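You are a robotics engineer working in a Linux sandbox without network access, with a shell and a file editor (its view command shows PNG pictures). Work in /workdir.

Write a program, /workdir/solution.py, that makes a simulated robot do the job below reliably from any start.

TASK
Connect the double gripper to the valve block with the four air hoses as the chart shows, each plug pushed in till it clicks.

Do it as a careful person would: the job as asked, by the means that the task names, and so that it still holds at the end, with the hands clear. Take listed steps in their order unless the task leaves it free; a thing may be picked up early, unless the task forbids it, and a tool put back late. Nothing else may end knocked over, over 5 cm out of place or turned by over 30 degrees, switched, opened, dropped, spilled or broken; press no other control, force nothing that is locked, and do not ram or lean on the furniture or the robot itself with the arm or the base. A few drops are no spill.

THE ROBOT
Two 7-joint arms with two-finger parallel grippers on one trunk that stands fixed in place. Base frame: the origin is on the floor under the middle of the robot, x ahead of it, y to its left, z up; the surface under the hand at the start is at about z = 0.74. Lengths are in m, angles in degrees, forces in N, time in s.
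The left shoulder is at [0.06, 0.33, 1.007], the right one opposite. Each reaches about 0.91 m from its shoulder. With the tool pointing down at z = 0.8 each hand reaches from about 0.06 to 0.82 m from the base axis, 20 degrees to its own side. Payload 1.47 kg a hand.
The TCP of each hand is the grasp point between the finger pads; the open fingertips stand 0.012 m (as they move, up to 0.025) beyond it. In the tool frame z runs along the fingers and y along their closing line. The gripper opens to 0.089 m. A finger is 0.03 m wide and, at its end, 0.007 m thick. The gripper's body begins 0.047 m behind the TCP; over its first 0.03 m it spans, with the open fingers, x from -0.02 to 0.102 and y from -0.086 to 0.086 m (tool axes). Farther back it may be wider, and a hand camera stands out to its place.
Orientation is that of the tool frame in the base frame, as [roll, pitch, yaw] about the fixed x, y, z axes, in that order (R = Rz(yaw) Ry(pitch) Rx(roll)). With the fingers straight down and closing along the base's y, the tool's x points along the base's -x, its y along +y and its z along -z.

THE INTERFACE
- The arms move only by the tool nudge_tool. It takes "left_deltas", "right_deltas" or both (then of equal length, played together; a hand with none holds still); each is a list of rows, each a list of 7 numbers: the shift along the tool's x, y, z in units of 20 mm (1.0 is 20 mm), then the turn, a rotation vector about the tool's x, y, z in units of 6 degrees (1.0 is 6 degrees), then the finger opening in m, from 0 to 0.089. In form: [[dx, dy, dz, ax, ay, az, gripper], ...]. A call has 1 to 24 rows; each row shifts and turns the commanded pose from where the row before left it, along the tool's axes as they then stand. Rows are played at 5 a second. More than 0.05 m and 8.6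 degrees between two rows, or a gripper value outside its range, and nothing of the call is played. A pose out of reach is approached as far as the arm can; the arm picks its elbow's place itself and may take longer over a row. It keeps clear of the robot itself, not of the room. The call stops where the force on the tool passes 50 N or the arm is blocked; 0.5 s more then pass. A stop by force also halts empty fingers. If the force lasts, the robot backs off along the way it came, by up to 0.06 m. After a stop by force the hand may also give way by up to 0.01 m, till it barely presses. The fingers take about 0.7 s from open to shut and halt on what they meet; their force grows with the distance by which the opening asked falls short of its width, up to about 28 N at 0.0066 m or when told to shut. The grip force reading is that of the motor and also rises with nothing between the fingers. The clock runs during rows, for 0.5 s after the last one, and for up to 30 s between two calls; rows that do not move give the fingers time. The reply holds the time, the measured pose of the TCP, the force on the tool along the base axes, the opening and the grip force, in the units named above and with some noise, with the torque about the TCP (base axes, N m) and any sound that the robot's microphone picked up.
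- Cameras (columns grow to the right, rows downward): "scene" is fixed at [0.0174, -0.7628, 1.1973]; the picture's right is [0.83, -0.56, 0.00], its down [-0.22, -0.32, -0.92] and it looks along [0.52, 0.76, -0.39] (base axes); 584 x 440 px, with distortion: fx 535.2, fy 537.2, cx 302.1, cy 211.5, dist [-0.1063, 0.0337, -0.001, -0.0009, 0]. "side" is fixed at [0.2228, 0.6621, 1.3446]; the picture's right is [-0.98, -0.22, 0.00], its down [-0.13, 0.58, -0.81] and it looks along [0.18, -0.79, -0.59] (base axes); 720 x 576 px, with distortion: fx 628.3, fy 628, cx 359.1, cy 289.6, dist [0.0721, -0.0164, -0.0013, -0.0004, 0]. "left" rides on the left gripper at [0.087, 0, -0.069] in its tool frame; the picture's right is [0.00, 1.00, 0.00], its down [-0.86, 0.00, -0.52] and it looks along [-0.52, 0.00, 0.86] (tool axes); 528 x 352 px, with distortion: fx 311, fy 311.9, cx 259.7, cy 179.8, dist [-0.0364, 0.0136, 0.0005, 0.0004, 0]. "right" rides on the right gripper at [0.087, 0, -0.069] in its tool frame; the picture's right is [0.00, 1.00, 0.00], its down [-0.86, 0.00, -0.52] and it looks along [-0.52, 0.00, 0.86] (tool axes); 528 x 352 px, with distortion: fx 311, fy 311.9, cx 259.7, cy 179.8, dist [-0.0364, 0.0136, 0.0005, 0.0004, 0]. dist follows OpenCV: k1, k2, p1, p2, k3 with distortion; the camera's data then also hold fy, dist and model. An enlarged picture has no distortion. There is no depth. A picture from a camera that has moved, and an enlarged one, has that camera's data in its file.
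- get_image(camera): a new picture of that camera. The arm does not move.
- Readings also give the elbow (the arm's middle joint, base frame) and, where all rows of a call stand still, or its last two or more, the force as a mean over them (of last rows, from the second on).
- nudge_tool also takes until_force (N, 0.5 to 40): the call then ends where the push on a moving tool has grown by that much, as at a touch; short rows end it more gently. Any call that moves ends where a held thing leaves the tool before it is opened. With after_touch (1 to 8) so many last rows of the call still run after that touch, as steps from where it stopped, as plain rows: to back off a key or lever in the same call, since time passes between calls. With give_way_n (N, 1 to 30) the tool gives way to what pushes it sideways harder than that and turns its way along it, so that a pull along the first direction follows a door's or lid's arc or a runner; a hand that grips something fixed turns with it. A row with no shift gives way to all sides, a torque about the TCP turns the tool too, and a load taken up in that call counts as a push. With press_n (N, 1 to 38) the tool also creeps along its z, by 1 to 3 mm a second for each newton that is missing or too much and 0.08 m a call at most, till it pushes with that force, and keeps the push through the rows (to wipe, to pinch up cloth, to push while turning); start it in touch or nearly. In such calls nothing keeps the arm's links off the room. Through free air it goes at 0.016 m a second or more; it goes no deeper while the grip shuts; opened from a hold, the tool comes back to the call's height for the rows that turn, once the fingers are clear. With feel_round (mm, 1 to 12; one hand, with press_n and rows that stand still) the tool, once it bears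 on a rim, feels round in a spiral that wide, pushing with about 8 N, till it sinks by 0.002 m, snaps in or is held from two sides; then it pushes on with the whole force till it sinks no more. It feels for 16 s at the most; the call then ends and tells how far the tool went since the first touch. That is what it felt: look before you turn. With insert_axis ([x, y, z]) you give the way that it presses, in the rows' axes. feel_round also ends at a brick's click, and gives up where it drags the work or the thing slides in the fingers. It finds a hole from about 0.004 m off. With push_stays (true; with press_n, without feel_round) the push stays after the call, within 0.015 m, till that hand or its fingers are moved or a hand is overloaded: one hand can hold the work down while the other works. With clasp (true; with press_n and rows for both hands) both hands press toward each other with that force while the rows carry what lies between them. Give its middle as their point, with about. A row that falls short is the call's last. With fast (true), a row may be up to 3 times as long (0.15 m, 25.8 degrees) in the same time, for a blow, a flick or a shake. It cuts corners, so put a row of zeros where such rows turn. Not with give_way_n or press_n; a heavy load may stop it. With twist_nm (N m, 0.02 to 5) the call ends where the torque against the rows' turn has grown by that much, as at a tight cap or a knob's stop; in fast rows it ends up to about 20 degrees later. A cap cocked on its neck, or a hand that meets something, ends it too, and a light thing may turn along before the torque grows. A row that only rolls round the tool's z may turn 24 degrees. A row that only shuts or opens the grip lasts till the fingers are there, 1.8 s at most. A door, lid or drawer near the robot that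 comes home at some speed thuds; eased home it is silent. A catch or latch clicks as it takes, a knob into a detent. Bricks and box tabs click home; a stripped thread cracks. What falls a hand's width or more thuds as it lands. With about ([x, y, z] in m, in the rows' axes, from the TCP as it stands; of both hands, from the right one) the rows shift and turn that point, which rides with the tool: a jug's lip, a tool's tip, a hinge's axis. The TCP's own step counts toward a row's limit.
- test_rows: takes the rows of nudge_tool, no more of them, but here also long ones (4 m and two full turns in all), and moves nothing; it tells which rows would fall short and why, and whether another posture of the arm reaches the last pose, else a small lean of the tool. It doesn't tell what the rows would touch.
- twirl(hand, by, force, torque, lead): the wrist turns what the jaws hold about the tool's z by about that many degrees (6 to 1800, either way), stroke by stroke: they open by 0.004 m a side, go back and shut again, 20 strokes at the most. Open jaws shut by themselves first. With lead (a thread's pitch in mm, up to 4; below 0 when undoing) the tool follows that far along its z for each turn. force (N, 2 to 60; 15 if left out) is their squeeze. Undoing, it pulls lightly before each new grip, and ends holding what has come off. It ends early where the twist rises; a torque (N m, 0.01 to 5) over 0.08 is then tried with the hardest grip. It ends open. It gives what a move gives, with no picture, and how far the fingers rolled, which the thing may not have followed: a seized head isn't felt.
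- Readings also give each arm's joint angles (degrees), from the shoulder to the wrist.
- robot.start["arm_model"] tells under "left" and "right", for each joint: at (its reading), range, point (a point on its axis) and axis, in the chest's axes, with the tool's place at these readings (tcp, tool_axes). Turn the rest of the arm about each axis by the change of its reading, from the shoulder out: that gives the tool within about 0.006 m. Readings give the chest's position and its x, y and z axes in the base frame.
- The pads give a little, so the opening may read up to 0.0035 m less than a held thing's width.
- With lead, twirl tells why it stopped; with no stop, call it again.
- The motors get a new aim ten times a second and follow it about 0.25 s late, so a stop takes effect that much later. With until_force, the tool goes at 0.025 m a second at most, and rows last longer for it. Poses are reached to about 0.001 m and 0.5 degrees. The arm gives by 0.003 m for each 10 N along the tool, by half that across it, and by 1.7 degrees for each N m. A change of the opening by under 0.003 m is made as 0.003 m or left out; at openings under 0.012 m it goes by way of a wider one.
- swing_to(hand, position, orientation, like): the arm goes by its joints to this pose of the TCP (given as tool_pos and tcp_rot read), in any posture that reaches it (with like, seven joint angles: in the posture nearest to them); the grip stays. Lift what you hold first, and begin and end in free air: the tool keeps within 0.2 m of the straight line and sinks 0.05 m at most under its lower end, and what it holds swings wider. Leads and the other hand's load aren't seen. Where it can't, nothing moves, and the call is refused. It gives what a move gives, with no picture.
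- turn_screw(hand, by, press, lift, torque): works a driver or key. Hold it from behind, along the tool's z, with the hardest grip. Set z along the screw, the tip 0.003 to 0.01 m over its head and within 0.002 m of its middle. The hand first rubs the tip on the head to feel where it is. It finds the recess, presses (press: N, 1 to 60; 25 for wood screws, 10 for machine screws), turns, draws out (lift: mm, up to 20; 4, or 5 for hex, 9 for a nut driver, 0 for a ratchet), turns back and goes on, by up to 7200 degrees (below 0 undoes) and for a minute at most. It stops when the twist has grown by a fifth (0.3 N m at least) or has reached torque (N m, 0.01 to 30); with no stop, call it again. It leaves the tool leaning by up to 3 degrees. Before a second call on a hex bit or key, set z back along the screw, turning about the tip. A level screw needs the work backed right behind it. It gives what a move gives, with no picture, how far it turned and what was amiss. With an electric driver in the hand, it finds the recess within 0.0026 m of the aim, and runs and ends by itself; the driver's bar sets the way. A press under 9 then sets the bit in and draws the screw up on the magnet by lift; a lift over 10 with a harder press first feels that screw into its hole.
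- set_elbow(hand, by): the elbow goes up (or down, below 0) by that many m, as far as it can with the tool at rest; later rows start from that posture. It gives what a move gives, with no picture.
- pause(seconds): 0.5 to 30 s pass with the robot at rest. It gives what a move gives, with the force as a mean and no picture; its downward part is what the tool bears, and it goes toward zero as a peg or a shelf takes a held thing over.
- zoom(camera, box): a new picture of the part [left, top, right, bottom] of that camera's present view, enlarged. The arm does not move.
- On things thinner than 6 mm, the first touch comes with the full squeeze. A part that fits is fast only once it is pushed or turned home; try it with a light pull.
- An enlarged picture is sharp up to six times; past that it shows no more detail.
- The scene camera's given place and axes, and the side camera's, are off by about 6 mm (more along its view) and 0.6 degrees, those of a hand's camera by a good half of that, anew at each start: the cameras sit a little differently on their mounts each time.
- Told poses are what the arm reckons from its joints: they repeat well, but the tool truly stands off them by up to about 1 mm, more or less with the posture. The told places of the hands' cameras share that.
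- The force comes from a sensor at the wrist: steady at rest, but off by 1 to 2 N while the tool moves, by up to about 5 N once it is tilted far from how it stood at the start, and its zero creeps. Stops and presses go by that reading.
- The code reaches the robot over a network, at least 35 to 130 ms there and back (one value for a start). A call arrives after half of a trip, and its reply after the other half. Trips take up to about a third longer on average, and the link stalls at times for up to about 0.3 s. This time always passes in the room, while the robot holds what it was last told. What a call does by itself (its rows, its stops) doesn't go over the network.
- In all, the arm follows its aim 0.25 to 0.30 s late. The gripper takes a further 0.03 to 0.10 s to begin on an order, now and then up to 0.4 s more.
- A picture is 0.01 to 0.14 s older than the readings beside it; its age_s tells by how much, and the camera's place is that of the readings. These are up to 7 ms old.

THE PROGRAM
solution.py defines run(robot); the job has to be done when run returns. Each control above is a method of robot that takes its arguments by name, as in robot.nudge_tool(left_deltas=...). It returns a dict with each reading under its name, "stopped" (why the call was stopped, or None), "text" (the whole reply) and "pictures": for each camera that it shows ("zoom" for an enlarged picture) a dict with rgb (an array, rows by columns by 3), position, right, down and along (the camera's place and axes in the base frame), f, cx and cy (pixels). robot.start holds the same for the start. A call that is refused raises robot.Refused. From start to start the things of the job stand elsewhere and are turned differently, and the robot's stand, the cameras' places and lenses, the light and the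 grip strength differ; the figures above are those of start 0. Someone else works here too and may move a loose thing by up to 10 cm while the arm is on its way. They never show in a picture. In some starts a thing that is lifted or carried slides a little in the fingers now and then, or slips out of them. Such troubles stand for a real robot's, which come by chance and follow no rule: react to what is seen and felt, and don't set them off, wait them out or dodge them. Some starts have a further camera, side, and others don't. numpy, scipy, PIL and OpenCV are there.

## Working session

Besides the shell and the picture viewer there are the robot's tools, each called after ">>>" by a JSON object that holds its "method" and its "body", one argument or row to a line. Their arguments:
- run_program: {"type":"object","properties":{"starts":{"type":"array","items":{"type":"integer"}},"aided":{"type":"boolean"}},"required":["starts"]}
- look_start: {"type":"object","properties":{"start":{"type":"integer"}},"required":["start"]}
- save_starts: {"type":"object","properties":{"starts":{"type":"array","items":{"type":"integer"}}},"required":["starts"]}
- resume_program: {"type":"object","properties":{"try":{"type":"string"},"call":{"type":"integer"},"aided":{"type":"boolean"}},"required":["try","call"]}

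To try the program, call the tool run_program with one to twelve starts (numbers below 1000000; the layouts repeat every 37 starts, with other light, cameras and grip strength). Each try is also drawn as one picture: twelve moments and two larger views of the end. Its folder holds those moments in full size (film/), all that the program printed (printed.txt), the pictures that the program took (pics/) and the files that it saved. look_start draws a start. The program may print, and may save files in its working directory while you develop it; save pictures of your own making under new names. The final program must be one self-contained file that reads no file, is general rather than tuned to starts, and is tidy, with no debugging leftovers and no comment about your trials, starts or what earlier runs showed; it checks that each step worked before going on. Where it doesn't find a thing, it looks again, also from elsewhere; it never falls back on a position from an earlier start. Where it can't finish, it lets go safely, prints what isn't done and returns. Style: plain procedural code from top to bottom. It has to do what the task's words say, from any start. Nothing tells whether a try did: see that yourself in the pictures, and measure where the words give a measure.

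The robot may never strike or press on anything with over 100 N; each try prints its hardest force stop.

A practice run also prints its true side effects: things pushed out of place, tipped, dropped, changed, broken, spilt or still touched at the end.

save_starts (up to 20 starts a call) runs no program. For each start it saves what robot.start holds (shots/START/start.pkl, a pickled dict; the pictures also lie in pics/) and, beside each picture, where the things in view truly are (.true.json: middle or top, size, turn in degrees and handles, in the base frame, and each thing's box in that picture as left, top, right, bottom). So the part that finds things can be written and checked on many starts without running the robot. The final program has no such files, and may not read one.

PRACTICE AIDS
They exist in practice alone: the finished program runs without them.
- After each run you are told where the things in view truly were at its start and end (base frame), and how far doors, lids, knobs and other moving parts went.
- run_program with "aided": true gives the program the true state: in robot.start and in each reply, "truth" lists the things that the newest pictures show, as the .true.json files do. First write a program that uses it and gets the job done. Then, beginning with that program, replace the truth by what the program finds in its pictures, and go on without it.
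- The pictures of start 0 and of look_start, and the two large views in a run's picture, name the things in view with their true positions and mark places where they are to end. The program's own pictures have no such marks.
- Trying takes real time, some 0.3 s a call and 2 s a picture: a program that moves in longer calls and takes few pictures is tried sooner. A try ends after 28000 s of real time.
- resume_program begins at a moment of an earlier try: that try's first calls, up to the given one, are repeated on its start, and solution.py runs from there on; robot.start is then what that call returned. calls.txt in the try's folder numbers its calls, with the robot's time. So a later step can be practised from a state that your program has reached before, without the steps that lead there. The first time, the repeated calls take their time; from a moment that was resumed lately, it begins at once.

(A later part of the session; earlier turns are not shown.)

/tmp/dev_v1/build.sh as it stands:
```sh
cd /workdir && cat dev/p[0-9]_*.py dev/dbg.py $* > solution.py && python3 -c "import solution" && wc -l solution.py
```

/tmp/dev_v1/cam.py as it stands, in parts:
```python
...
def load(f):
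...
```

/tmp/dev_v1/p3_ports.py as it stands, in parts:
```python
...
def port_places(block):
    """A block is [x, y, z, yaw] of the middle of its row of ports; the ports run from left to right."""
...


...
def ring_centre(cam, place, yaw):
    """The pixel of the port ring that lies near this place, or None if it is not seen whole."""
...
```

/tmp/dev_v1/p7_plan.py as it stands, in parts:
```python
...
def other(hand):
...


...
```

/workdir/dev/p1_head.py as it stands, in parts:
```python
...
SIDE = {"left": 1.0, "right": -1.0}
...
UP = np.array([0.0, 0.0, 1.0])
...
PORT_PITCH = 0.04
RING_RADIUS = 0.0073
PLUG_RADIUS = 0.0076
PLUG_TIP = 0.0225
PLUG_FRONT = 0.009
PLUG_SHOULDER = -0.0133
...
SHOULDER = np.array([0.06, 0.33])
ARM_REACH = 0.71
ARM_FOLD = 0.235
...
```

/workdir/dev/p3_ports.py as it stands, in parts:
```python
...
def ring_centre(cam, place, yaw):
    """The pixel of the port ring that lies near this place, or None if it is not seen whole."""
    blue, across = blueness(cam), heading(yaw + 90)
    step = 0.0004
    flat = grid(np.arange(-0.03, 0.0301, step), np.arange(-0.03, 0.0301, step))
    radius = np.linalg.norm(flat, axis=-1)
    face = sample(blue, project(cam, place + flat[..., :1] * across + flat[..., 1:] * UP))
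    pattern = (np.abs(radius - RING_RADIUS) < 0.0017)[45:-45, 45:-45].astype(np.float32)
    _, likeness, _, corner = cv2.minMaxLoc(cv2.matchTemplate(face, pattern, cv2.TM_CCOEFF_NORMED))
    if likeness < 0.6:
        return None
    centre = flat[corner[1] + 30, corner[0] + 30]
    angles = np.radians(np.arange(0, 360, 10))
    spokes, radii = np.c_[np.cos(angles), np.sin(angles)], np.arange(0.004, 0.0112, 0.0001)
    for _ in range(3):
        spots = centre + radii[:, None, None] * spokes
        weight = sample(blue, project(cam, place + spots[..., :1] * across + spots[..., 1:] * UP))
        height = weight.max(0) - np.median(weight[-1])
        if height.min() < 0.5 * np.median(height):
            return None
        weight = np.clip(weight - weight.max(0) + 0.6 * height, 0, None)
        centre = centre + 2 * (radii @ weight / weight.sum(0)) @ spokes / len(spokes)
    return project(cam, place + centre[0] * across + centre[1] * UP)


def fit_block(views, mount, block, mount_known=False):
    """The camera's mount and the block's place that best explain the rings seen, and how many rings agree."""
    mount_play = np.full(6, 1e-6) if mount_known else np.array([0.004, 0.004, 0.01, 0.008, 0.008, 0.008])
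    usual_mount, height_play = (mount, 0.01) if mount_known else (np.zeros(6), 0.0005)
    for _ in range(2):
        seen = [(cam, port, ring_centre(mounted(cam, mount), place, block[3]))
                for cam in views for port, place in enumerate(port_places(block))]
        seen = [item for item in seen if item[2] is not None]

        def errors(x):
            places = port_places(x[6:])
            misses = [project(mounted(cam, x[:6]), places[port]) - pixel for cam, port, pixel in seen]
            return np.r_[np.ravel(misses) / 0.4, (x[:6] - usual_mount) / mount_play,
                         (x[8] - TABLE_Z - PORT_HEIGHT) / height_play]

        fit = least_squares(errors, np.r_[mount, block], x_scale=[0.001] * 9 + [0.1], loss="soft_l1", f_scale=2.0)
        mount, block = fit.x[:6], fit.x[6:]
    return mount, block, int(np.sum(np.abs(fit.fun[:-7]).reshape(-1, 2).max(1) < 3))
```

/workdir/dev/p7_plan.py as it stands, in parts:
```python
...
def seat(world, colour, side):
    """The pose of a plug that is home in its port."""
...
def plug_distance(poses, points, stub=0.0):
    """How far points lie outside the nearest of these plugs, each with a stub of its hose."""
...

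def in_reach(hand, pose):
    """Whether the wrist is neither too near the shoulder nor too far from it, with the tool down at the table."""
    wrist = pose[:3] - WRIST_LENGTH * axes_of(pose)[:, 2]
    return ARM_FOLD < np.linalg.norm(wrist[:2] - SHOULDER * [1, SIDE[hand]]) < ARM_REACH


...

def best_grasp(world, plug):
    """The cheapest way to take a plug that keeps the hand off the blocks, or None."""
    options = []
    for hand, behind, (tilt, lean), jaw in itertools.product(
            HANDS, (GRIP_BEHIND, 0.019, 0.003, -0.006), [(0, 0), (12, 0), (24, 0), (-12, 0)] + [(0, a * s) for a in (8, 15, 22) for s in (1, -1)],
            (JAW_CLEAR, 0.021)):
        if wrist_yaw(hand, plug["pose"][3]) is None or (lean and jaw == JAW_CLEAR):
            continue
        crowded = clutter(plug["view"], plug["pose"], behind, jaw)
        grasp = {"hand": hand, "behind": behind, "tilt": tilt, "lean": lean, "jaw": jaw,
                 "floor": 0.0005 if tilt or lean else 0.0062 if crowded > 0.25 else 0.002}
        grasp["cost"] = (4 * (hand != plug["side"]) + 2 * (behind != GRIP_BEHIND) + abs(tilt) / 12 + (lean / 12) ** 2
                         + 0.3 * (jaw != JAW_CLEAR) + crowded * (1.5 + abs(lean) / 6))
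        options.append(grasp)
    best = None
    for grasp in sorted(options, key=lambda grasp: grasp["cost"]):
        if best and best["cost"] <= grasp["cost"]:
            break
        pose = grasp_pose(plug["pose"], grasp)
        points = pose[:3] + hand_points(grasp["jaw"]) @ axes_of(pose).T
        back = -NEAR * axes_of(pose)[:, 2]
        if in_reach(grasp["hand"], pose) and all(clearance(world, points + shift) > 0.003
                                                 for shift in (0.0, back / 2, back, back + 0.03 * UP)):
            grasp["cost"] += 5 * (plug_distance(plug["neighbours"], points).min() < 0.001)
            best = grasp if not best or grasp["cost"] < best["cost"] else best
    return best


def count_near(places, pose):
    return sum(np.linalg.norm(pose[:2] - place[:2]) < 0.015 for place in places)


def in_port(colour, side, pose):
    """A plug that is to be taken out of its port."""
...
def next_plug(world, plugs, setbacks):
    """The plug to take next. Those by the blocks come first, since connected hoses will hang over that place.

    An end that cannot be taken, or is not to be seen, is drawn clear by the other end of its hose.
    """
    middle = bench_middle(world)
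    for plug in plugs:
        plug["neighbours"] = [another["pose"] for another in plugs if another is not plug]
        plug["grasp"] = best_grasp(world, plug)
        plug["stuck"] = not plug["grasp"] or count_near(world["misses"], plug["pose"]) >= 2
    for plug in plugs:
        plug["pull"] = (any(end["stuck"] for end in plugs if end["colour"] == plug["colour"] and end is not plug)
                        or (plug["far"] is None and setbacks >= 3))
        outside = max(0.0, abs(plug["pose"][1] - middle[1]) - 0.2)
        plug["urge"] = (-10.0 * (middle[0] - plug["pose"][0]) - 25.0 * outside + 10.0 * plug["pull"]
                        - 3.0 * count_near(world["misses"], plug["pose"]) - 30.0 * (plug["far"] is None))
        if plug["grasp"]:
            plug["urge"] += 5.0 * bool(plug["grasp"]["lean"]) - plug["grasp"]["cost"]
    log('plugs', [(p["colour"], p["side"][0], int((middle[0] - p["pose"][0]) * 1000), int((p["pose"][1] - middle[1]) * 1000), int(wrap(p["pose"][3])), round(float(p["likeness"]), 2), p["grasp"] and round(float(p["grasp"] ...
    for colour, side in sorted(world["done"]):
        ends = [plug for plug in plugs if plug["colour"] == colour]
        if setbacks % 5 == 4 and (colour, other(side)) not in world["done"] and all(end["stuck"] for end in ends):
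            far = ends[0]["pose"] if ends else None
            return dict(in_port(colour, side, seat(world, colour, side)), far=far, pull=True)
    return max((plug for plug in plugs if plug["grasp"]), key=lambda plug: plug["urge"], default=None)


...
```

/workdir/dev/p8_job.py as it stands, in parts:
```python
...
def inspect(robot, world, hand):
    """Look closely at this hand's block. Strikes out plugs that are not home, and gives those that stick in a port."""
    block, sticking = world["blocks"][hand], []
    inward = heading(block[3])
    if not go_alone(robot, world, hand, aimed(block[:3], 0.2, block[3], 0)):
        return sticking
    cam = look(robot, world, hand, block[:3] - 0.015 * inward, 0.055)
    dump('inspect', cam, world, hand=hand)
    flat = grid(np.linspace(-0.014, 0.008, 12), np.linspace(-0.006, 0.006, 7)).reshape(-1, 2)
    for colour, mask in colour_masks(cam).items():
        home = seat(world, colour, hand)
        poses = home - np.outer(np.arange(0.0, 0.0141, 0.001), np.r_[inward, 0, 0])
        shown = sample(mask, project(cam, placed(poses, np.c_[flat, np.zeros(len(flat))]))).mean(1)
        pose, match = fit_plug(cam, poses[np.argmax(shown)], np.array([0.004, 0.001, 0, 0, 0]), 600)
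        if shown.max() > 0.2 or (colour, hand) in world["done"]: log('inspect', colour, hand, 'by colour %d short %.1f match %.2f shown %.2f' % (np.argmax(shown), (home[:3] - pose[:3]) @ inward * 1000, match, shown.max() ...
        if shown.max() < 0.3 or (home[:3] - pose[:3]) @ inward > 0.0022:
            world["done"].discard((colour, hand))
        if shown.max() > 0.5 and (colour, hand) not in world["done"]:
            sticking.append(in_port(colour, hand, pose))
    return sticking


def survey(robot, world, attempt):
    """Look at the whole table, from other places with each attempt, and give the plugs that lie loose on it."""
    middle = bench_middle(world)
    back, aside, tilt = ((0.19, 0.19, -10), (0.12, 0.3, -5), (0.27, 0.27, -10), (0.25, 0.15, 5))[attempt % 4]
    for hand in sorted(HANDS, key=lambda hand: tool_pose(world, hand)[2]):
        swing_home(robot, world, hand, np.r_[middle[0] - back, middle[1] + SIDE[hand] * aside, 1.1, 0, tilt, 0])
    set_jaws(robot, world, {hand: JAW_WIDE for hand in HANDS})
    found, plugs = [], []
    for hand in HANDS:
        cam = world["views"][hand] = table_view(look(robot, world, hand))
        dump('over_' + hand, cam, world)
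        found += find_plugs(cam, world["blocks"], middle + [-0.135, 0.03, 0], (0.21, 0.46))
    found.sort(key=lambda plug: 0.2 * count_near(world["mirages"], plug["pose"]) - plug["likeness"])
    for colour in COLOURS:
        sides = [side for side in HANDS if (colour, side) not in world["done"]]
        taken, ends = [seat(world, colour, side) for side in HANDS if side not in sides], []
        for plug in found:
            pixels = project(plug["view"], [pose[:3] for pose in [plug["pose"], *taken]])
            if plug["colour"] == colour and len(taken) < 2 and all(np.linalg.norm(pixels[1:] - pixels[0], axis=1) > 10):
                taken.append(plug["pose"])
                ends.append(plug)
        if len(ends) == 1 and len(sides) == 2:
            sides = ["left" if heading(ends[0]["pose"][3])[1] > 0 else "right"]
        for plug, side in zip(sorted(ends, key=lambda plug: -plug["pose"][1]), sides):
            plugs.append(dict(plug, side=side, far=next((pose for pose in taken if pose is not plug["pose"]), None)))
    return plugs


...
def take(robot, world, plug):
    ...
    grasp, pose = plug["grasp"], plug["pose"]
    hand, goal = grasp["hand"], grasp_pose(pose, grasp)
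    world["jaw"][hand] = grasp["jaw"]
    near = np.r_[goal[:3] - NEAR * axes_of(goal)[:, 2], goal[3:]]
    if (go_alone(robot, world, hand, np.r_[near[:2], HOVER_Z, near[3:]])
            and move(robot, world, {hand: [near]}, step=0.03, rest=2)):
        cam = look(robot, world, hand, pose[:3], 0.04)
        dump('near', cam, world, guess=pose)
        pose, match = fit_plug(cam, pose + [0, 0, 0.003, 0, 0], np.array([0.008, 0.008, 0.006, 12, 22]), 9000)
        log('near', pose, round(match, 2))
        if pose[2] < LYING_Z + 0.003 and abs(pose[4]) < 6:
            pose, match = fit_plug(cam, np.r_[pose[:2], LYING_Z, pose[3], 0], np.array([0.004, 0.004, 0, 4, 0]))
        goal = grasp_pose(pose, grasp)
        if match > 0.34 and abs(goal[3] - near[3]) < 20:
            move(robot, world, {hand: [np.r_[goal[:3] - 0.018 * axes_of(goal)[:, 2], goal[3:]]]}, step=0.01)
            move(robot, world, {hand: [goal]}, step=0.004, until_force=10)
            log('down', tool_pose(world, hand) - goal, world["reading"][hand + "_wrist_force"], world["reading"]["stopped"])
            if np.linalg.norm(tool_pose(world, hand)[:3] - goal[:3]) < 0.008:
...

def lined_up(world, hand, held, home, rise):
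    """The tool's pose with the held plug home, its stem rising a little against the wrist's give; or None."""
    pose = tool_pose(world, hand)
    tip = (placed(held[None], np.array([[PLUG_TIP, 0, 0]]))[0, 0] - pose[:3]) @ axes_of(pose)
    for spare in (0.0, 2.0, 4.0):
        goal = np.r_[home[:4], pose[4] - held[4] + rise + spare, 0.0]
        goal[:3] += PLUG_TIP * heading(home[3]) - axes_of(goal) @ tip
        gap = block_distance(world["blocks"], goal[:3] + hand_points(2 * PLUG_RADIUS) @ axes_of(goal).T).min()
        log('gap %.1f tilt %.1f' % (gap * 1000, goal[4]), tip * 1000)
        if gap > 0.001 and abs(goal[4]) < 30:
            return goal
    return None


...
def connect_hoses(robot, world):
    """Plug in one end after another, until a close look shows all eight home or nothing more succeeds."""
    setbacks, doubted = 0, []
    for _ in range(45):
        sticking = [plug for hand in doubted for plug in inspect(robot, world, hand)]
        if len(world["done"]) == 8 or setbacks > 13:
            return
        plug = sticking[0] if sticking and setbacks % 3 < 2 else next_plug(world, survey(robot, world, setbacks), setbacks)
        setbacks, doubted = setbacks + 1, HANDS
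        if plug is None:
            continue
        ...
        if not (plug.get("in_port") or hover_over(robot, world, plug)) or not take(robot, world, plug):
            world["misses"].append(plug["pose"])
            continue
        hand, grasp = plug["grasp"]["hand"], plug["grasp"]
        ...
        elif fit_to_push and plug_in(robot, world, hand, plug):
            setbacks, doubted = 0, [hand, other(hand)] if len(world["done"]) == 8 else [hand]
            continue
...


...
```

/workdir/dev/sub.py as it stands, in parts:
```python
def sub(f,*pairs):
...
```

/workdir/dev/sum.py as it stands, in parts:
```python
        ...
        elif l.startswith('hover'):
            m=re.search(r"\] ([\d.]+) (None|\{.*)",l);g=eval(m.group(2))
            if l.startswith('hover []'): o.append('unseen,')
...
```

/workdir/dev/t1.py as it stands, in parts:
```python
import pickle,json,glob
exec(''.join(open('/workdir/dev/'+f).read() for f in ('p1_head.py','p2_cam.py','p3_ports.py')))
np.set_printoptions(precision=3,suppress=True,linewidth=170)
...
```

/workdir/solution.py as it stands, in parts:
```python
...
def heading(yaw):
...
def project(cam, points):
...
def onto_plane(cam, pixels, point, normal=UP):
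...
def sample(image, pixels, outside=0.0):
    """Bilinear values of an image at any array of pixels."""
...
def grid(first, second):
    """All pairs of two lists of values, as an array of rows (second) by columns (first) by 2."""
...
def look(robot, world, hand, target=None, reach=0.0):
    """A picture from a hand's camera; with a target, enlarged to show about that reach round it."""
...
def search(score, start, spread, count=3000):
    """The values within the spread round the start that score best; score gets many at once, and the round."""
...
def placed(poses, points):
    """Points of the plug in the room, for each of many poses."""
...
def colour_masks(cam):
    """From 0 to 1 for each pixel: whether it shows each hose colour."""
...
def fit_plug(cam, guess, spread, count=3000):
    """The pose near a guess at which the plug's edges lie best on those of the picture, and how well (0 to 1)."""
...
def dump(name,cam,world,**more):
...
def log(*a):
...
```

View /workdir/v.png

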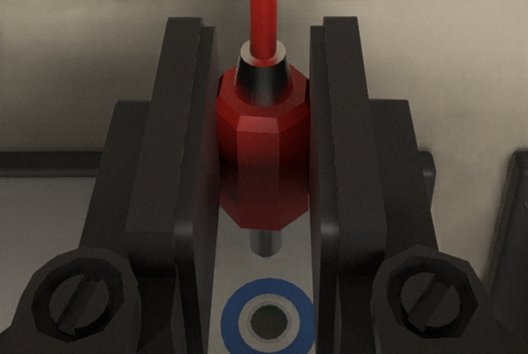

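```bash
cd /workdir; tail -22 runs/020_start28892/log.txt | cut -c1-250 | head -12; cp -r dev dev_020; cat dev/sub.py; python3 - <<'E'
exec(open('dev/sub.py').read())
sub('p1_head.py',("RING_RADIUS = 0.0073\n","RING_RADIUS = 0.0073\nLABEL_LOW = 0.0154\nLABEL_HIGH = 0.027\n"))
sub('p3_ports.py',("if height.min() < 0.5 * np.median(height):","if height.min() <= 0.5 * np.median(height):"),
("def fit_block(", '''def matched_to_labels(cam, block):
    """The camera, shifted along the ports until the block's dark labels lie where the picture shows them."""
    inward, shifts = heading(block[3]), np.arange(-0.007, 0.00701, 0.0002)
    across = np.outer([-0.016, -0.014, -0.012, 0.012, 0.014, 0.016], heading(block[3] + 90))
    spots = (port_places(block)[:, None] + across).reshape(-1, 3) + shifts[:, None, None] * inward
    grey = cv2.GaussianBlur(cam["rgb"].mean(-1), (0, 0), 1.0)
    contrast = sum(sign * sample(grey, project(cam, spots + (edge + sign * outward) * UP)).mean(1)
                   for edge, outward in ((LABEL_LOW, -0.001), (LABEL_HIGH, 0.001)) for sign in (1, -1))
    return dict(cam, pos=cam["pos"] - shifts[np.argmax(contrast)] * inward)


def fit_block('''))
sub('p7_plan.py',
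('''def in_reach(hand, pose):''','''def in_reach(hand, pose, spare=0.0):'''),
('''    return ARM_FOLD < np.linalg.norm(wrist[:2] - SHOULDER * [1, SIDE[hand]]) < ARM_REACH''','''    return ARM_FOLD + spare < np.linalg.norm(wrist[:2] - SHOULDER * [1, SIDE[hand]]) < ARM_REACH - spare'''),
('''    options = []
    for hand, behind,''','''    options, failed = [], [(miss["hand"], miss["tilt"], miss["lean"]) for miss in misses_at(world, plug["pose"])]
    for hand, behind,'''),
('''+ crowded * (1.5 + abs(lean) / 6))''','''+ crowded * (1.5 + abs(lean) / 6)
                         + 2 * failed.count((hand, tilt, lean)))'''),
('''            grasp["cost"] += 5 * (plug_distance(plug["neighbours"], points).min() < 0.001)
''','''            grasp["cost"] += 5 * (plug_distance(plug["neighbours"], points).min() < 0.001)
            grasp["cost"] += not in_reach(grasp["hand"], pose, 0.015)
'''),
('''def count_near(places, pose):
    return sum(np.linalg.norm(pose[:2] - place[:2]) < 0.015 for place in places)


''',''),
('''def best_grasp(''','''def same_place(pose, another):
    return np.linalg.norm(pose[:2] - another[:2]) < 0.015


def misses_at(world, pose):
    """The grasps that have failed at this place."""
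    return [grasp for place, grasp in world["misses"] if same_place(place, pose)]


def best_grasp('''),
('''count_near(world["misses"], plug["pose"]) >= 2''','''len(misses_at(world, plug["pose"])) >= 2'''),
('''3.0 * count_near(world["misses"], plug["pose"])''','''3.0 * len(misses_at(world, plug["pose"]))'''))
sub('p8_job.py',
('''    cam = look(robot, world, hand, block[:3] - 0.015 * inward, 0.055)
    dump('inspect', cam, world, hand=hand)
''','''    cam = look(robot, world, hand, block[:3] - 0.015 * inward, 0.055)
    dump('inspect', cam, world, hand=hand)
    cam = matched_to_labels(cam, block)
'''),
('''0.2 * count_near(world["mirages"], plug["pose"]) - plug["likeness"])''','''0.2 * sum(same_place(place, plug["pose"]) for place in world["mirages"]) - plug["likeness"])'''),
('''        pose, match = fit_plug(cam, pose + [0, 0, 0.003, 0, 0], np.array([0.008, 0.008, 0.006, 12, 22]), 9000)
''','''        if plug.get("in_port"):
            pose, match = fit_plug(cam, pose, np.array([0.006, 0.003, 0, 0, 0]))
        else:
            pose, match = fit_plug(cam, pose + [0, 0, 0.003, 0, 0], np.array([0.008, 0.008, 0.006, 12, 22]), 9000)
'''),
('''def lined_up(''','''def seat_in_view(robot, world, hand, home):
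    """A plug's seat, corrected by where its ring is seen from here: the arm's small errors change with its posture."""
    inward = heading(home[3])
    port = home[:3] + PLUG_FRONT * inward
    cam = look(robot, world, hand, port, 0.03)
    dump('ring', cam, world, port=port)
    pixel = ring_centre(cam, port, home[3])
    miss = np.zeros(3) if pixel is None else onto_plane(cam, pixel, port, inward)[0] - port
    log('ring', None if pixel is None else miss * 1000)
    return home + np.r_[miss, 0, 0] if np.linalg.norm(miss) < 0.008 else home


def lined_up('''),
('''lined_up(world, hand, held, home, rise)
        if goal''','''lined_up(world, hand, held, seat_in_view(robot, world, hand, home), rise)
        if goal'''),
('''    setbacks, doubted = 0, []
    for _ in range(45):
        sticking = [plug for hand in doubted for plug in inspect(robot, world, hand)]
        if len(world["done"]) == 8 or setbacks > 13:
            return
''','''    most, setbacks, doubted = 0, 0, []
    while True:
        sticking = [plug for hand in doubted for plug in inspect(robot, world, hand)]
        if len(world["done"]) > most:
            most, setbacks = len(world["done"]), 0
        if most == 8 or setbacks > 13:
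            return
'''),
('''world["misses"].append(plug["pose"])''','''world["misses"].append((plug["pose"], plug["grasp"]))'''),
('''            setbacks, doubted = 0, [hand, other(hand)] if len(world["done"]) == 8 else [hand]''','''            doubted = [hand, other(hand)] if len(world["done"]) == 8 else [hand]'''))
E
sh dev/build.sh
cat > dev/t13.py <<'E'
import sys,pickle,glob,re;sys.path.insert(0,'/workdir')
from solution import *
flat = grid(np.linspace(-0.014, 0.008, 12), np.linspace(-0.006, 0.006, 7)).reshape(-1, 2)
for run in sorted(glob.glob('runs/020*')+glob.glob('runs/019*')):
  R=[];S=[]
  for f in sorted(glob.glob(run+'/*inspect.pkl'))[:12]:
    d=pickle.load(open(f,'rb'));cam=d['cam'];cam['rgb']=cam['rgb'].astype(np.float32);h=d['hand'];b=d['blocks'][h];inward=heading(b[3])
    c2=matched_to_labels(cam,b);S.append((c2['pos']-cam['pos'])@inward*1000);cam=c2
    for colour, mask in colour_masks(cam).items():
        if (colour,h) not in d['done']: continue
        home = seat(d, colour, h)
        poses = home - np.outer(np.arange(0.0, 0.0141, 0.001), np.r_[inward, 0, 0])
        shown = sample(mask, project(cam, placed(poses, np.c_[flat, np.zeros(len(flat))]))).mean(1)
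        pose, match = fit_plug(cam, poses[np.argmax(shown)], np.array([0.004, 0.001, 0, 0, 0]), 600)
        R.append(((home[:3] - pose[:3]) @ inward*1000,shown.max()))
  R=np.array(R);print(run[5:],'shift %.1f..%.1f short %.1f..%.1f shown>=%.2f'%(min(S),max(S),R[:,0].min(),R[:,0].max(),R[:,1].min()),flush=True)
E
timeout 550 python3 dev/t13.py
```

```text
inspect red right by colour 0 short 0.2 match 0.51 shown 0.97 True
inspect green right by colour 0 short 0.2 match 0.41 shown 0.97 True
inspect black right by colour 0 short 1.2 match 0.44 shown 0.52 True
plugs [('black', 'l', 274, 277, 101, 0.75, 0.0)]
== take 549.5 black left False None
hover [0.79] [  0.2644   0.2278   0.7476 102.5377   0.    ] 0.54 {'hand': 'left', 'behind': 0.011, 'tilt': 0.0, 'lean': 0.0, 'jaw': 0.026, 'floor': 0.002, 'cost': 0.0}
near [  0.2647   0.2277   0.7489 101.4907   0.8388] 0.59
down [ 0.0006  0.0006  0.0002 -0.1965  0.2     0.1   ] [0.4, 0.3, 0.3] None
grip 0.0151 27.7
carry True None 0.0151 [0.7, 0.2, 0.3] ['snap'] [-105.  -25.  139.  110.   21.   52. -157.]
held [-0.7099  0.2638  0.6074  0.4531  1.3565] 0.65
gap 4.0 tilt 2.1 [-32.783    0.448   18.2627]
def sub(f,*pairs):
    f='/workdir/dev/'+f
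    s=open(f).read()
    for a,b in pairs:
        assert a in s,(f,a)
        s=s.replace(a,b)
    open(f,'w').write(s)
1076 solution.py
019_start1032 shift -0.2..0.4 short -0.0..0.4 shown>=0.49
019_start1038 shift -0.4..0.2 short 0.2..0.5 shown>=0.66
019_start11008 shift 0.0..0.6 short 0.0..0.5 shown>=0.53
019_start12119 shift -0.8..0.4 short 0.1..0.5 shown>=0.76
019_start2112 shift 0.0..1.2 short 0.1..0.4 shown>=0.64
019_start3223 shift 0.2..0.8 short 0.0..0.5 shown>=0.56
019_start4335 shift -0.2..0.2 short 0.0..0.5 shown>=0.63
019_start5446 shift -0.4..0.6 short -0.1..0.4 shown>=0.64
019_start6562 shift -0.4..0.4 short -0.0..0.4 shown>=0.70
019_start7674 shift -0.6..0.2 short 0.1..0.4 shown>=0.63
019_start8786 shift -0.2..0.4 short 0.0..0.5 shown>=0.83
019_start9897 shift -0.4..0.4 short -0.1..0.6 shown>=0.67
020_start20001 shift -0.4..0.4 short 0.1..0.4 shown>=0.64
020_start21112 shift -0.2..0.6 short -0.0..0.4 shown>=0.64
020_start22223 shift -1.6..0.2 short -0.1..0.8 shown>=0.48
020_start23335 shift -0.4..4.2 short -0.4..0.4 shown>=0.71
020_start24446 shift -0.2..0.4 short -0.2..0.9 shown>=0.58
020_start25559 shift -0.4..0.4 short -2.0..0.6 shown>=0.58
020_start26670 shift 0.0..0.6 short 0.2..0.6 shown>=0.50
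020_start27781 shift -0.4..0.0 short 0.2..0.6 shown>=0.58
020_start28892 shift -1.2..0.8 short 0.1..0.7 shown>=0.55
020_start30004 shift -0.6..0.6 short 0.0..0.5 shown>=0.57
020_start31115 shift -0.4..0.4 short -0.0..0.7 shown>=0.59
020_start32227 shift -0.6..0.2 short 0.1..0.6 shown>=0.53
```

```bash
cd /workdir; cat > dev/t14.py <<'E'
import sys,pickle,glob,re;sys.path.insert(0,'/workdir')
from solution import *
flat = grid(np.linspace(-0.014, 0.008, 12), np.linspace(-0.006, 0.006, 7)).reshape(-1, 2)
R={}
for run in sorted(glob.glob('runs/020*')+glob.glob('runs/019*')+glob.glob('runs/017*')):
  for f in sorted(glob.glob(run+'/*inspect.pkl'))[:(7 if '23335' in run else 30)]:
    d=pickle.load(open(f,'rb'));cam=d['cam'];cam['rgb']=cam['rgb'].astype(np.float32);h=d['hand'];b=d['blocks'][h];inward=heading(b[3])
    cam=matched_to_labels(cam,b)
    for colour, mask in colour_masks(cam).items():
        home = seat(d, colour, h)
        poses = home - np.outer(np.arange(0.0, 0.0141, 0.001), np.r_[inward, 0, 0])
        shown = sample(mask, project(cam, placed(poses, np.c_[flat, np.zeros(len(flat))]))).mean(1)
        R.setdefault((colour,(colour,h) in d['done']),[]).append((round(float(shown.max()),2),f[5:]))
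for k in sorted(R):
    v=sorted(R[k],reverse=not k[1]);print(k,len(v),v[:3])
E
timeout 550 python3 dev/t14.py
```

```text
('black', False) 144 [(0.2, '020_start27781/024_inspect.pkl'), (0.19, '020_start27781/018_inspect.pkl'), (0.19, '020_start27781/006_inspect.pkl')]
('black', True) 199 [(0.44, '017_start27/049_inspect.pkl'), (0.48, '020_start22223/059_inspect.pkl'), (0.49, '019_start1032/049_inspect.pkl')]
('blue', False) 92 [(0.24, '019_start8786/018_inspect.pkl'), (0.1, '017_start28/030_inspect.pkl'), (0.09, '020_start27781/018_inspect.pkl')]
('blue', True) 251 [(0.87, '020_start24446/042_inspect.pkl'), (0.94, '020_start23335/036_inspect.pkl'), (0.95, '020_start21112/036_inspect.pkl')]
('green', False) 73 [(0.15, '020_start26670/006_inspect.pkl'), (0.05, '017_start27/006_inspect.pkl'), (0.04, '019_start6562/006_inspect.pkl')]
('green', True) 270 [(0.95, '017_start12/018_inspect.pkl'), (0.95, '017_start12/024_inspect.pkl'), (0.95, '017_start12/042_inspect.pkl')]
('red', False) 156 [(0.0, '020_start32227/042_inspect.pkl'), (0.0, '020_start32227/030_inspect.pkl'), (0.0, '020_start32227/024_inspect.pkl')]
('red', True) 187 [(0.95, '017_start14/055_inspect.pkl'), (0.95, '019_start8786/030_inspect.pkl'), (0.95, '019_start9897/018_inspect.pkl')]
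```

>>> {"method": "run_program", "body": {
  "starts": [23335,28892]
}}

```text
start 23335: the program ran to its end; ended at 540 s after 309 calls; force stops 0; side effects: none; picture: runs/021_start23335/film.png
truly, at the start (base frame, m): blue air hose middle [0.527, -0.135, 0.744]; blue hose plug middle [0.483, 0.11, 0.748], turned -164.0 degrees; blue hose plug middle [0.546, -0.385, 0.748], turned -174.0 degrees; red air hose middle [0.308, -0.178, 0.743]; red hose plug middle [0.283, 0.072, 0.748], turned -174.0 degrees; red hose plug middle [0.333, -0.428, 0.748], turned -174.0 degrees; green air hose middle [0.505, 0.025, 0.743]; green hose plug middle [0.566, 0.268, 0.748], turned 166.0 degrees; green hose plug middle [0.44, -0.217, 0.748], turned 165.0 degrees; black air hose middle [0.38, -0.205, 0.743]; black hose plug middle [0.365, 0.046, 0.748], turned -177.0 degrees; black hose plug middle [0.395, -0.455, 0.748], turned -177.0 degrees
truly, at the end (base frame, m): blue air hose middle [0.429, -0.086, 0.762]; blue hose plug middle [0.531, 0.07, 0.785], turned 90.0 degrees; blue hose plug middle [0.531, -0.23, 0.785], turned -90.0 degrees; red air hose middle [0.405, -0.063, 0.761]; red hose plug middle [0.531, 0.03, 0.785], turned 90.0 degrees; red hose plug middle [0.531, -0.15, 0.785], turned -90.0 degrees; green air hose middle [0.441, -0.104, 0.764]; green hose plug middle [0.531, -0.01, 0.785], turned 90.0 degrees; green hose plug middle [0.531, -0.27, 0.785], turned 90.0 degrees; black air hose middle [0.404, -0.133, 0.762]; black hose plug middle [0.531, -0.05, 0.785], turned 90.0 degrees; black hose plug middle [0.531, -0.19, 0.785], turned -90.0 degrees; steel pulley middle [0.42, 0.435, 0.749], turned -90.0 degrees;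 brown sample box lid flap middle [0.44, 0.525, 0.741], turned to 0.0 degrees (shut 90.0, open 0.0); brown sample box right lid wing middle [0.344, 0.613, 0.741], turned to 0.0 degrees (shut 90.0, open 0.0); blue spacer middle [0.51, 0.435, 0.749], turned -90.0 degrees
truly, parts that move: brown sample box lid flap turns from 90 (shut) to 0 (open) degrees: 0 at the start, 0 to 0 on the way, 0 at the end; brown sample box right lid wing turns from 90 (shut) to 0 (open) degrees: 0 at the start, 0 to 0 on the way, 0 at the end
All four hoses are connected.

start 28892: the program ran to its end; ended at 469 s after 278 calls; force stops 0; side effects: none; picture: runs/021_start28892/film.png
truly, at the start (base frame, m): blue air hose middle [0.436, -0.127, 0.743]; blue hose plug middle [0.4, 0.12, 0.748], turned -163.0 degrees; blue hose plug middle [0.449, -0.377, 0.748], turned -178.0 degrees; red air hose middle [0.371, -0.158, 0.743]; red hose plug middle [0.338, 0.091, 0.748], turned -173.0 degrees; red hose plug middle [0.404, -0.407, 0.748], turned -173.0 degrees; green air hose middle [0.441, 0.078, 0.743]; green hose plug middle [0.4, 0.325, 0.748], turned -171.0 degrees; green hose plug middle [0.481, -0.17, 0.748], turned -171.0 degrees; black air hose middle [0.323, -0.038, 0.743]; black hose plug middle [0.269, 0.207, 0.748], turned -167.0 degrees; black hose plug middle [0.371, -0.284, 0.748], turned -172.0 degrees; steel pulley middle [0.42, 0.485, 0.749], turned -90.0 degrees; blue spacer middle [0.51, 0.485, 0.749], turned -90.0 degrees
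truly, at the end (base frame, m): blue air hose middle [0.424, -0.031, 0.76]; blue hose plug middle [0.531, 0.12, 0.785], turned 90.0 degrees; blue hose plug middle [0.531, -0.18, 0.785], turned -90.0 degrees; red air hose middle [0.412, -0.038, 0.761]; red hose plug middle [0.531, 0.08, 0.785], turned 90.0 degrees; red hose plug middle [0.531, -0.1, 0.785], turned -90.0 degrees; green air hose middle [0.419, -0.078, 0.759]; green hose plug middle [0.531, 0.04, 0.785], turned 91.0 degrees; green hose plug middle [0.531, -0.22, 0.785], turned -90.0 degrees; black air hose middle [0.404, -0.065, 0.761]; black hose plug middle [0.531, 0.0, 0.785], turned 90.0 degrees; black hose plug middle [0.531, -0.14, 0.785], turned -90.0 degrees; steel pulley middle [0.42, 0.485, 0.749], turned -90.0 degrees; brown sample box lid flap middle [0.44, 0.575, 0.741], turned to 0.0 degrees (shut 90.0, open 0.0); blue spacer middle [0.51, 0.485, 0.749], turned -90.0 degrees; brown sample box right lid wing middle [0.344, 0.663, 0.741], turned to 0.0 degrees (shut 90.0, open 0.0)
truly, parts that move: brown sample box lid flap turns from 90 (shut) to 0 (open) degrees: 0 at the start, 0 to 0 on the way, 0 at the end; brown sample box right lid wing turns from 90 (shut) to 0 (open) degrees: 0 at the start, 0 to 0 on the way, 0 at the end
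All four hoses are connected.
```

```bash
cd /workdir; python3 dev/sum.py 021; grep -h -E "^ring|^pushed" runs/021_start23335/log.txt | cut -c1-100; python3 dev/t10.py $(ls runs/021_start23335/*inspect* | tail -2)
```

```text
021_start23335  bluL:l-8,OK bluR:l8,b-6,lay bluR:OK blaL:OK redL:OK redR:OK greR:t12,grip26, greL:OK greR:sh,held(0,-3,11),nosnap,held(0,-4,10),OK blaR:OK | 488.9 All four hoses are connected.
021_start28892  greR:l15,OK blaL:l8,OK bluL:sh,OK redL:OK bluR:OK greL:OK blaR:t24,b19,lay redR:OK blaR:l-8,OK | 418.4 All four hoses are connected.
ring [-0.0012  0.3552 -0.1879]
pushed [ 2.7179 -0.0677  0.8181 -0.4344 -4.9825  1.0993] ['snap'] [-0.7, -0.3, -0.6] [' [0.0117, -0.
ring [-0.002   0.5272  0.1544]
pushed [ 2.4192  0.357   0.8763 -0.0851 -3.8511 -0.6969] ['snap'] [-1.5, 0.0, 0.1] ['h: [0.011, 0.00
ring [-0.0023  0.6742 -4.225 ]
pushed [ 4.3592 -0.6837  2.6437  0.2967 -9.3931  2.4808] ['snap'] [-1.5, 0.9, 0.2] [' [0.0141, -0.00
ring [-0.0008  0.2495 -3.8591]
pushed [ 1.4462 -0.4182  1.8676  0.1431 -4.5352  1.999 ] ['snap'] [-0.2, -0.2, -0.5] [' [0.0117, -0.
ring [-0.0024  0.6232  0.0879]
pushed [ 2.7885  0.2225  0.5623 -0.1878 -4.2975 -0.9995] ['snap'] [-0.5, 0.0, 0.1] [': [0.0114, 0.00
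ring [ 0.0004 -0.1264 -0.189 ]
pushed [ 2.2806 -0.1209  0.9398 -0.1963 -3.2664  1.3   ] ['snap'] [-1.3, 0.5, 0.4] [' [0.0114, -0.00
ring [-0.001   0.264   1.0579]
pushed [-5.8085 -0.7588  1.5792 -0.2778 -1.7717  0.5971] [] [-4.7, 4.2, -2.8] [' [0.0043, -0.0005, 0
ring [-0.0004  0.1006  0.9972]
pushed [ 2.8362  0.4307  1.5605 -0.2192 -5.5139  0.    ] ['snap'] [-2.7, -0.3, 0.9] [' [0.0125, -0.0
ring [-0.0018  0.4769  0.2162]
pushed [ 1.7781  0.5581  1.9122  0.0398 -6.2229 -1.2987] ['snap'] [0.2, 0.4, -0.1] [': [0.0131, 0.00
runs/021_start23335/070_inspect.pkl (354, 528, 3) [ -60.   43.   86.  119.  -48.   67. -132.]
runs/021_start23335/071_inspect.pkl (354, 528, 3) [ -23.   64.   87.   97.  -64.   84. -108.]
```

View /workdir/v.png

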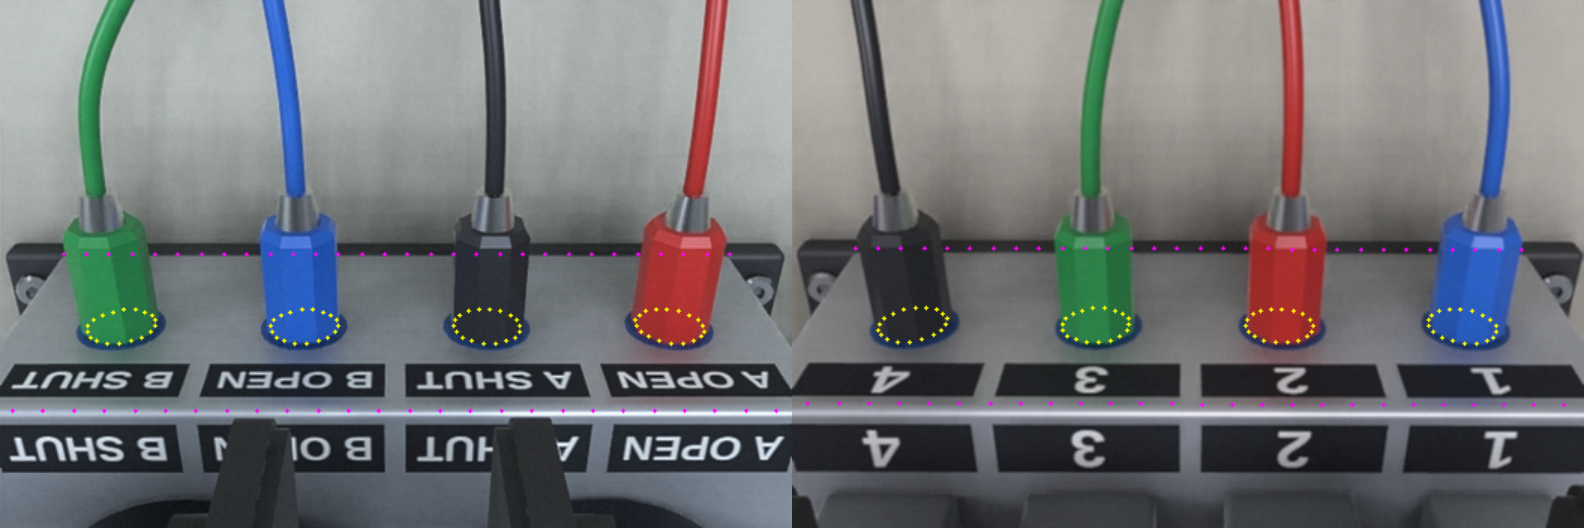

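```bash
cd /workdir; grep -B2 -A6 "'tilt': 12.0" runs/021_start23335/log.txt | cut -c1-330; grep -B2 -A6 "'tilt': 24.0" runs/021_start28892/log.txt | cut -c1-330; cat > dev/t15.py <<'E'
import sys,pickle,glob,re;sys.path.insert(0,'/workdir')
from solution import *
ims=[]
for run in [x for a in sys.argv[1:] for x in sorted(glob.glob('runs/'+a+'*'))]:
    L=[l for l in open(run+'/log.txt').read().splitlines() if l.startswith('hover')];fs=sorted(glob.glob(run+'/*hover.pkl'))
    for l,f in zip(L,fs):
        m=re.search(r"\] ([\d.]+) (None|\{.*)",l);g=eval(m.group(2))
        if g and g['tilt']==0 and g['behind']==0.011: continue
        d=pickle.load(open(f,'rb'));im=d['cam']['rgb'][...,::-1].copy()
        cv2.putText(im,f[5:]+' '+(str([g[k] for k in('behind','tilt','lean','cost')]) if g else 'none'),(4,14),0,0.42,(0,0,255),1)
        ims.append(cv2.resize(im,(528,352)))
while len(ims)%3: ims.append(ims[0]*0)
cv2.imwrite('/workdir/v.png',np.vstack([np.hstack(ims[i:i+3]) for i in range(0,len(ims),3)]))
E
python3 dev/t15.py 019 020_start22 021
```

```text
plugs [('green', 'l', -26, 369, 71, 0.55, 0.1), ('green', 'r', 98, -115, -109, 0.51, 2.3), ('black', 'r', 144, -357, -89, 0.93, 0.0)]
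== take 323.6 green right False None
hover [0.83] [   0.4397   -0.2169    0.7476 -104.856     0.    ] 0.57 {'hand': 'right', 'behind': 0.011, 'tilt': 12.0, 'lean': 0.0, 'jaw': 0.026, 'floor': 0.0005, 'cost': 1.5}
near [   0.4406   -0.2165    0.7477 -104.5244    0.0573] 0.6
!move stopped in row 6 (right hand): the force on the tool changed by as much as was asked; the commanded pose now lies on the row's line, as far along as the tool got {'right': array([ 0.0036,  0.002 ,  0.0081, -0.013 ,  0.2003,  0.391 ])} []
down [ 0.0036  0.002   0.0081 -0.013   0.2003  0.391 ] [1.0, 0.6, 4.9] stopped in row 6 (right hand): the force on the tool changed by as much as was asked; the commanded pose now lies on the row's line, as far along as the tool got
grip 0.0256 0.1
inspect blue left by colour 0 short 0.5 match 0.44 shown 0.98 True
inspect red left by colour 0 short 0.4 match 0.51 shown 0.97 True
plugs [('red', 'r', 142, -273, -82, 0.93, 6.1), ('black', 'r', 162, -274, -58, 0.89, 5.6)]
== take 323.0 black right False None
hover [0.97] [  0.3764  -0.3236   0.7476 -56.48     0.    ] 0.58 {'hand': 'right', 'behind': 0.019, 'tilt': 24.0, 'lean': 0.0, 'jaw': 0.021, 'floor': 0.0005, 'cost': 4.4667}
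near [  0.3771  -0.325    0.7466 -56.2261   0.8123] 0.63
down [-0.0005  0.0001  0.0002  0.0212  0.1     0.0913] [-0.6, 0.4, -0.1] None
grip 0.0144 28.1
lay [   0.2969   -0.261     0.767  -131.7178    0.        0.    ]
carry True None 0.0144 [-0.7, 0.0, -0.5] ['snap'] [-122.   51.  134.  167.  -40.   60.   -1.]
!move stopped in row 3 (right hand): the force on the tool changed by as much as was asked; the commanded pose now lies on the row's line, as far along as the tool got {'right': array([ 0.    ,  0.0004,  0.0162,  0.0183, -0.3   , -0.1   ])} []
```

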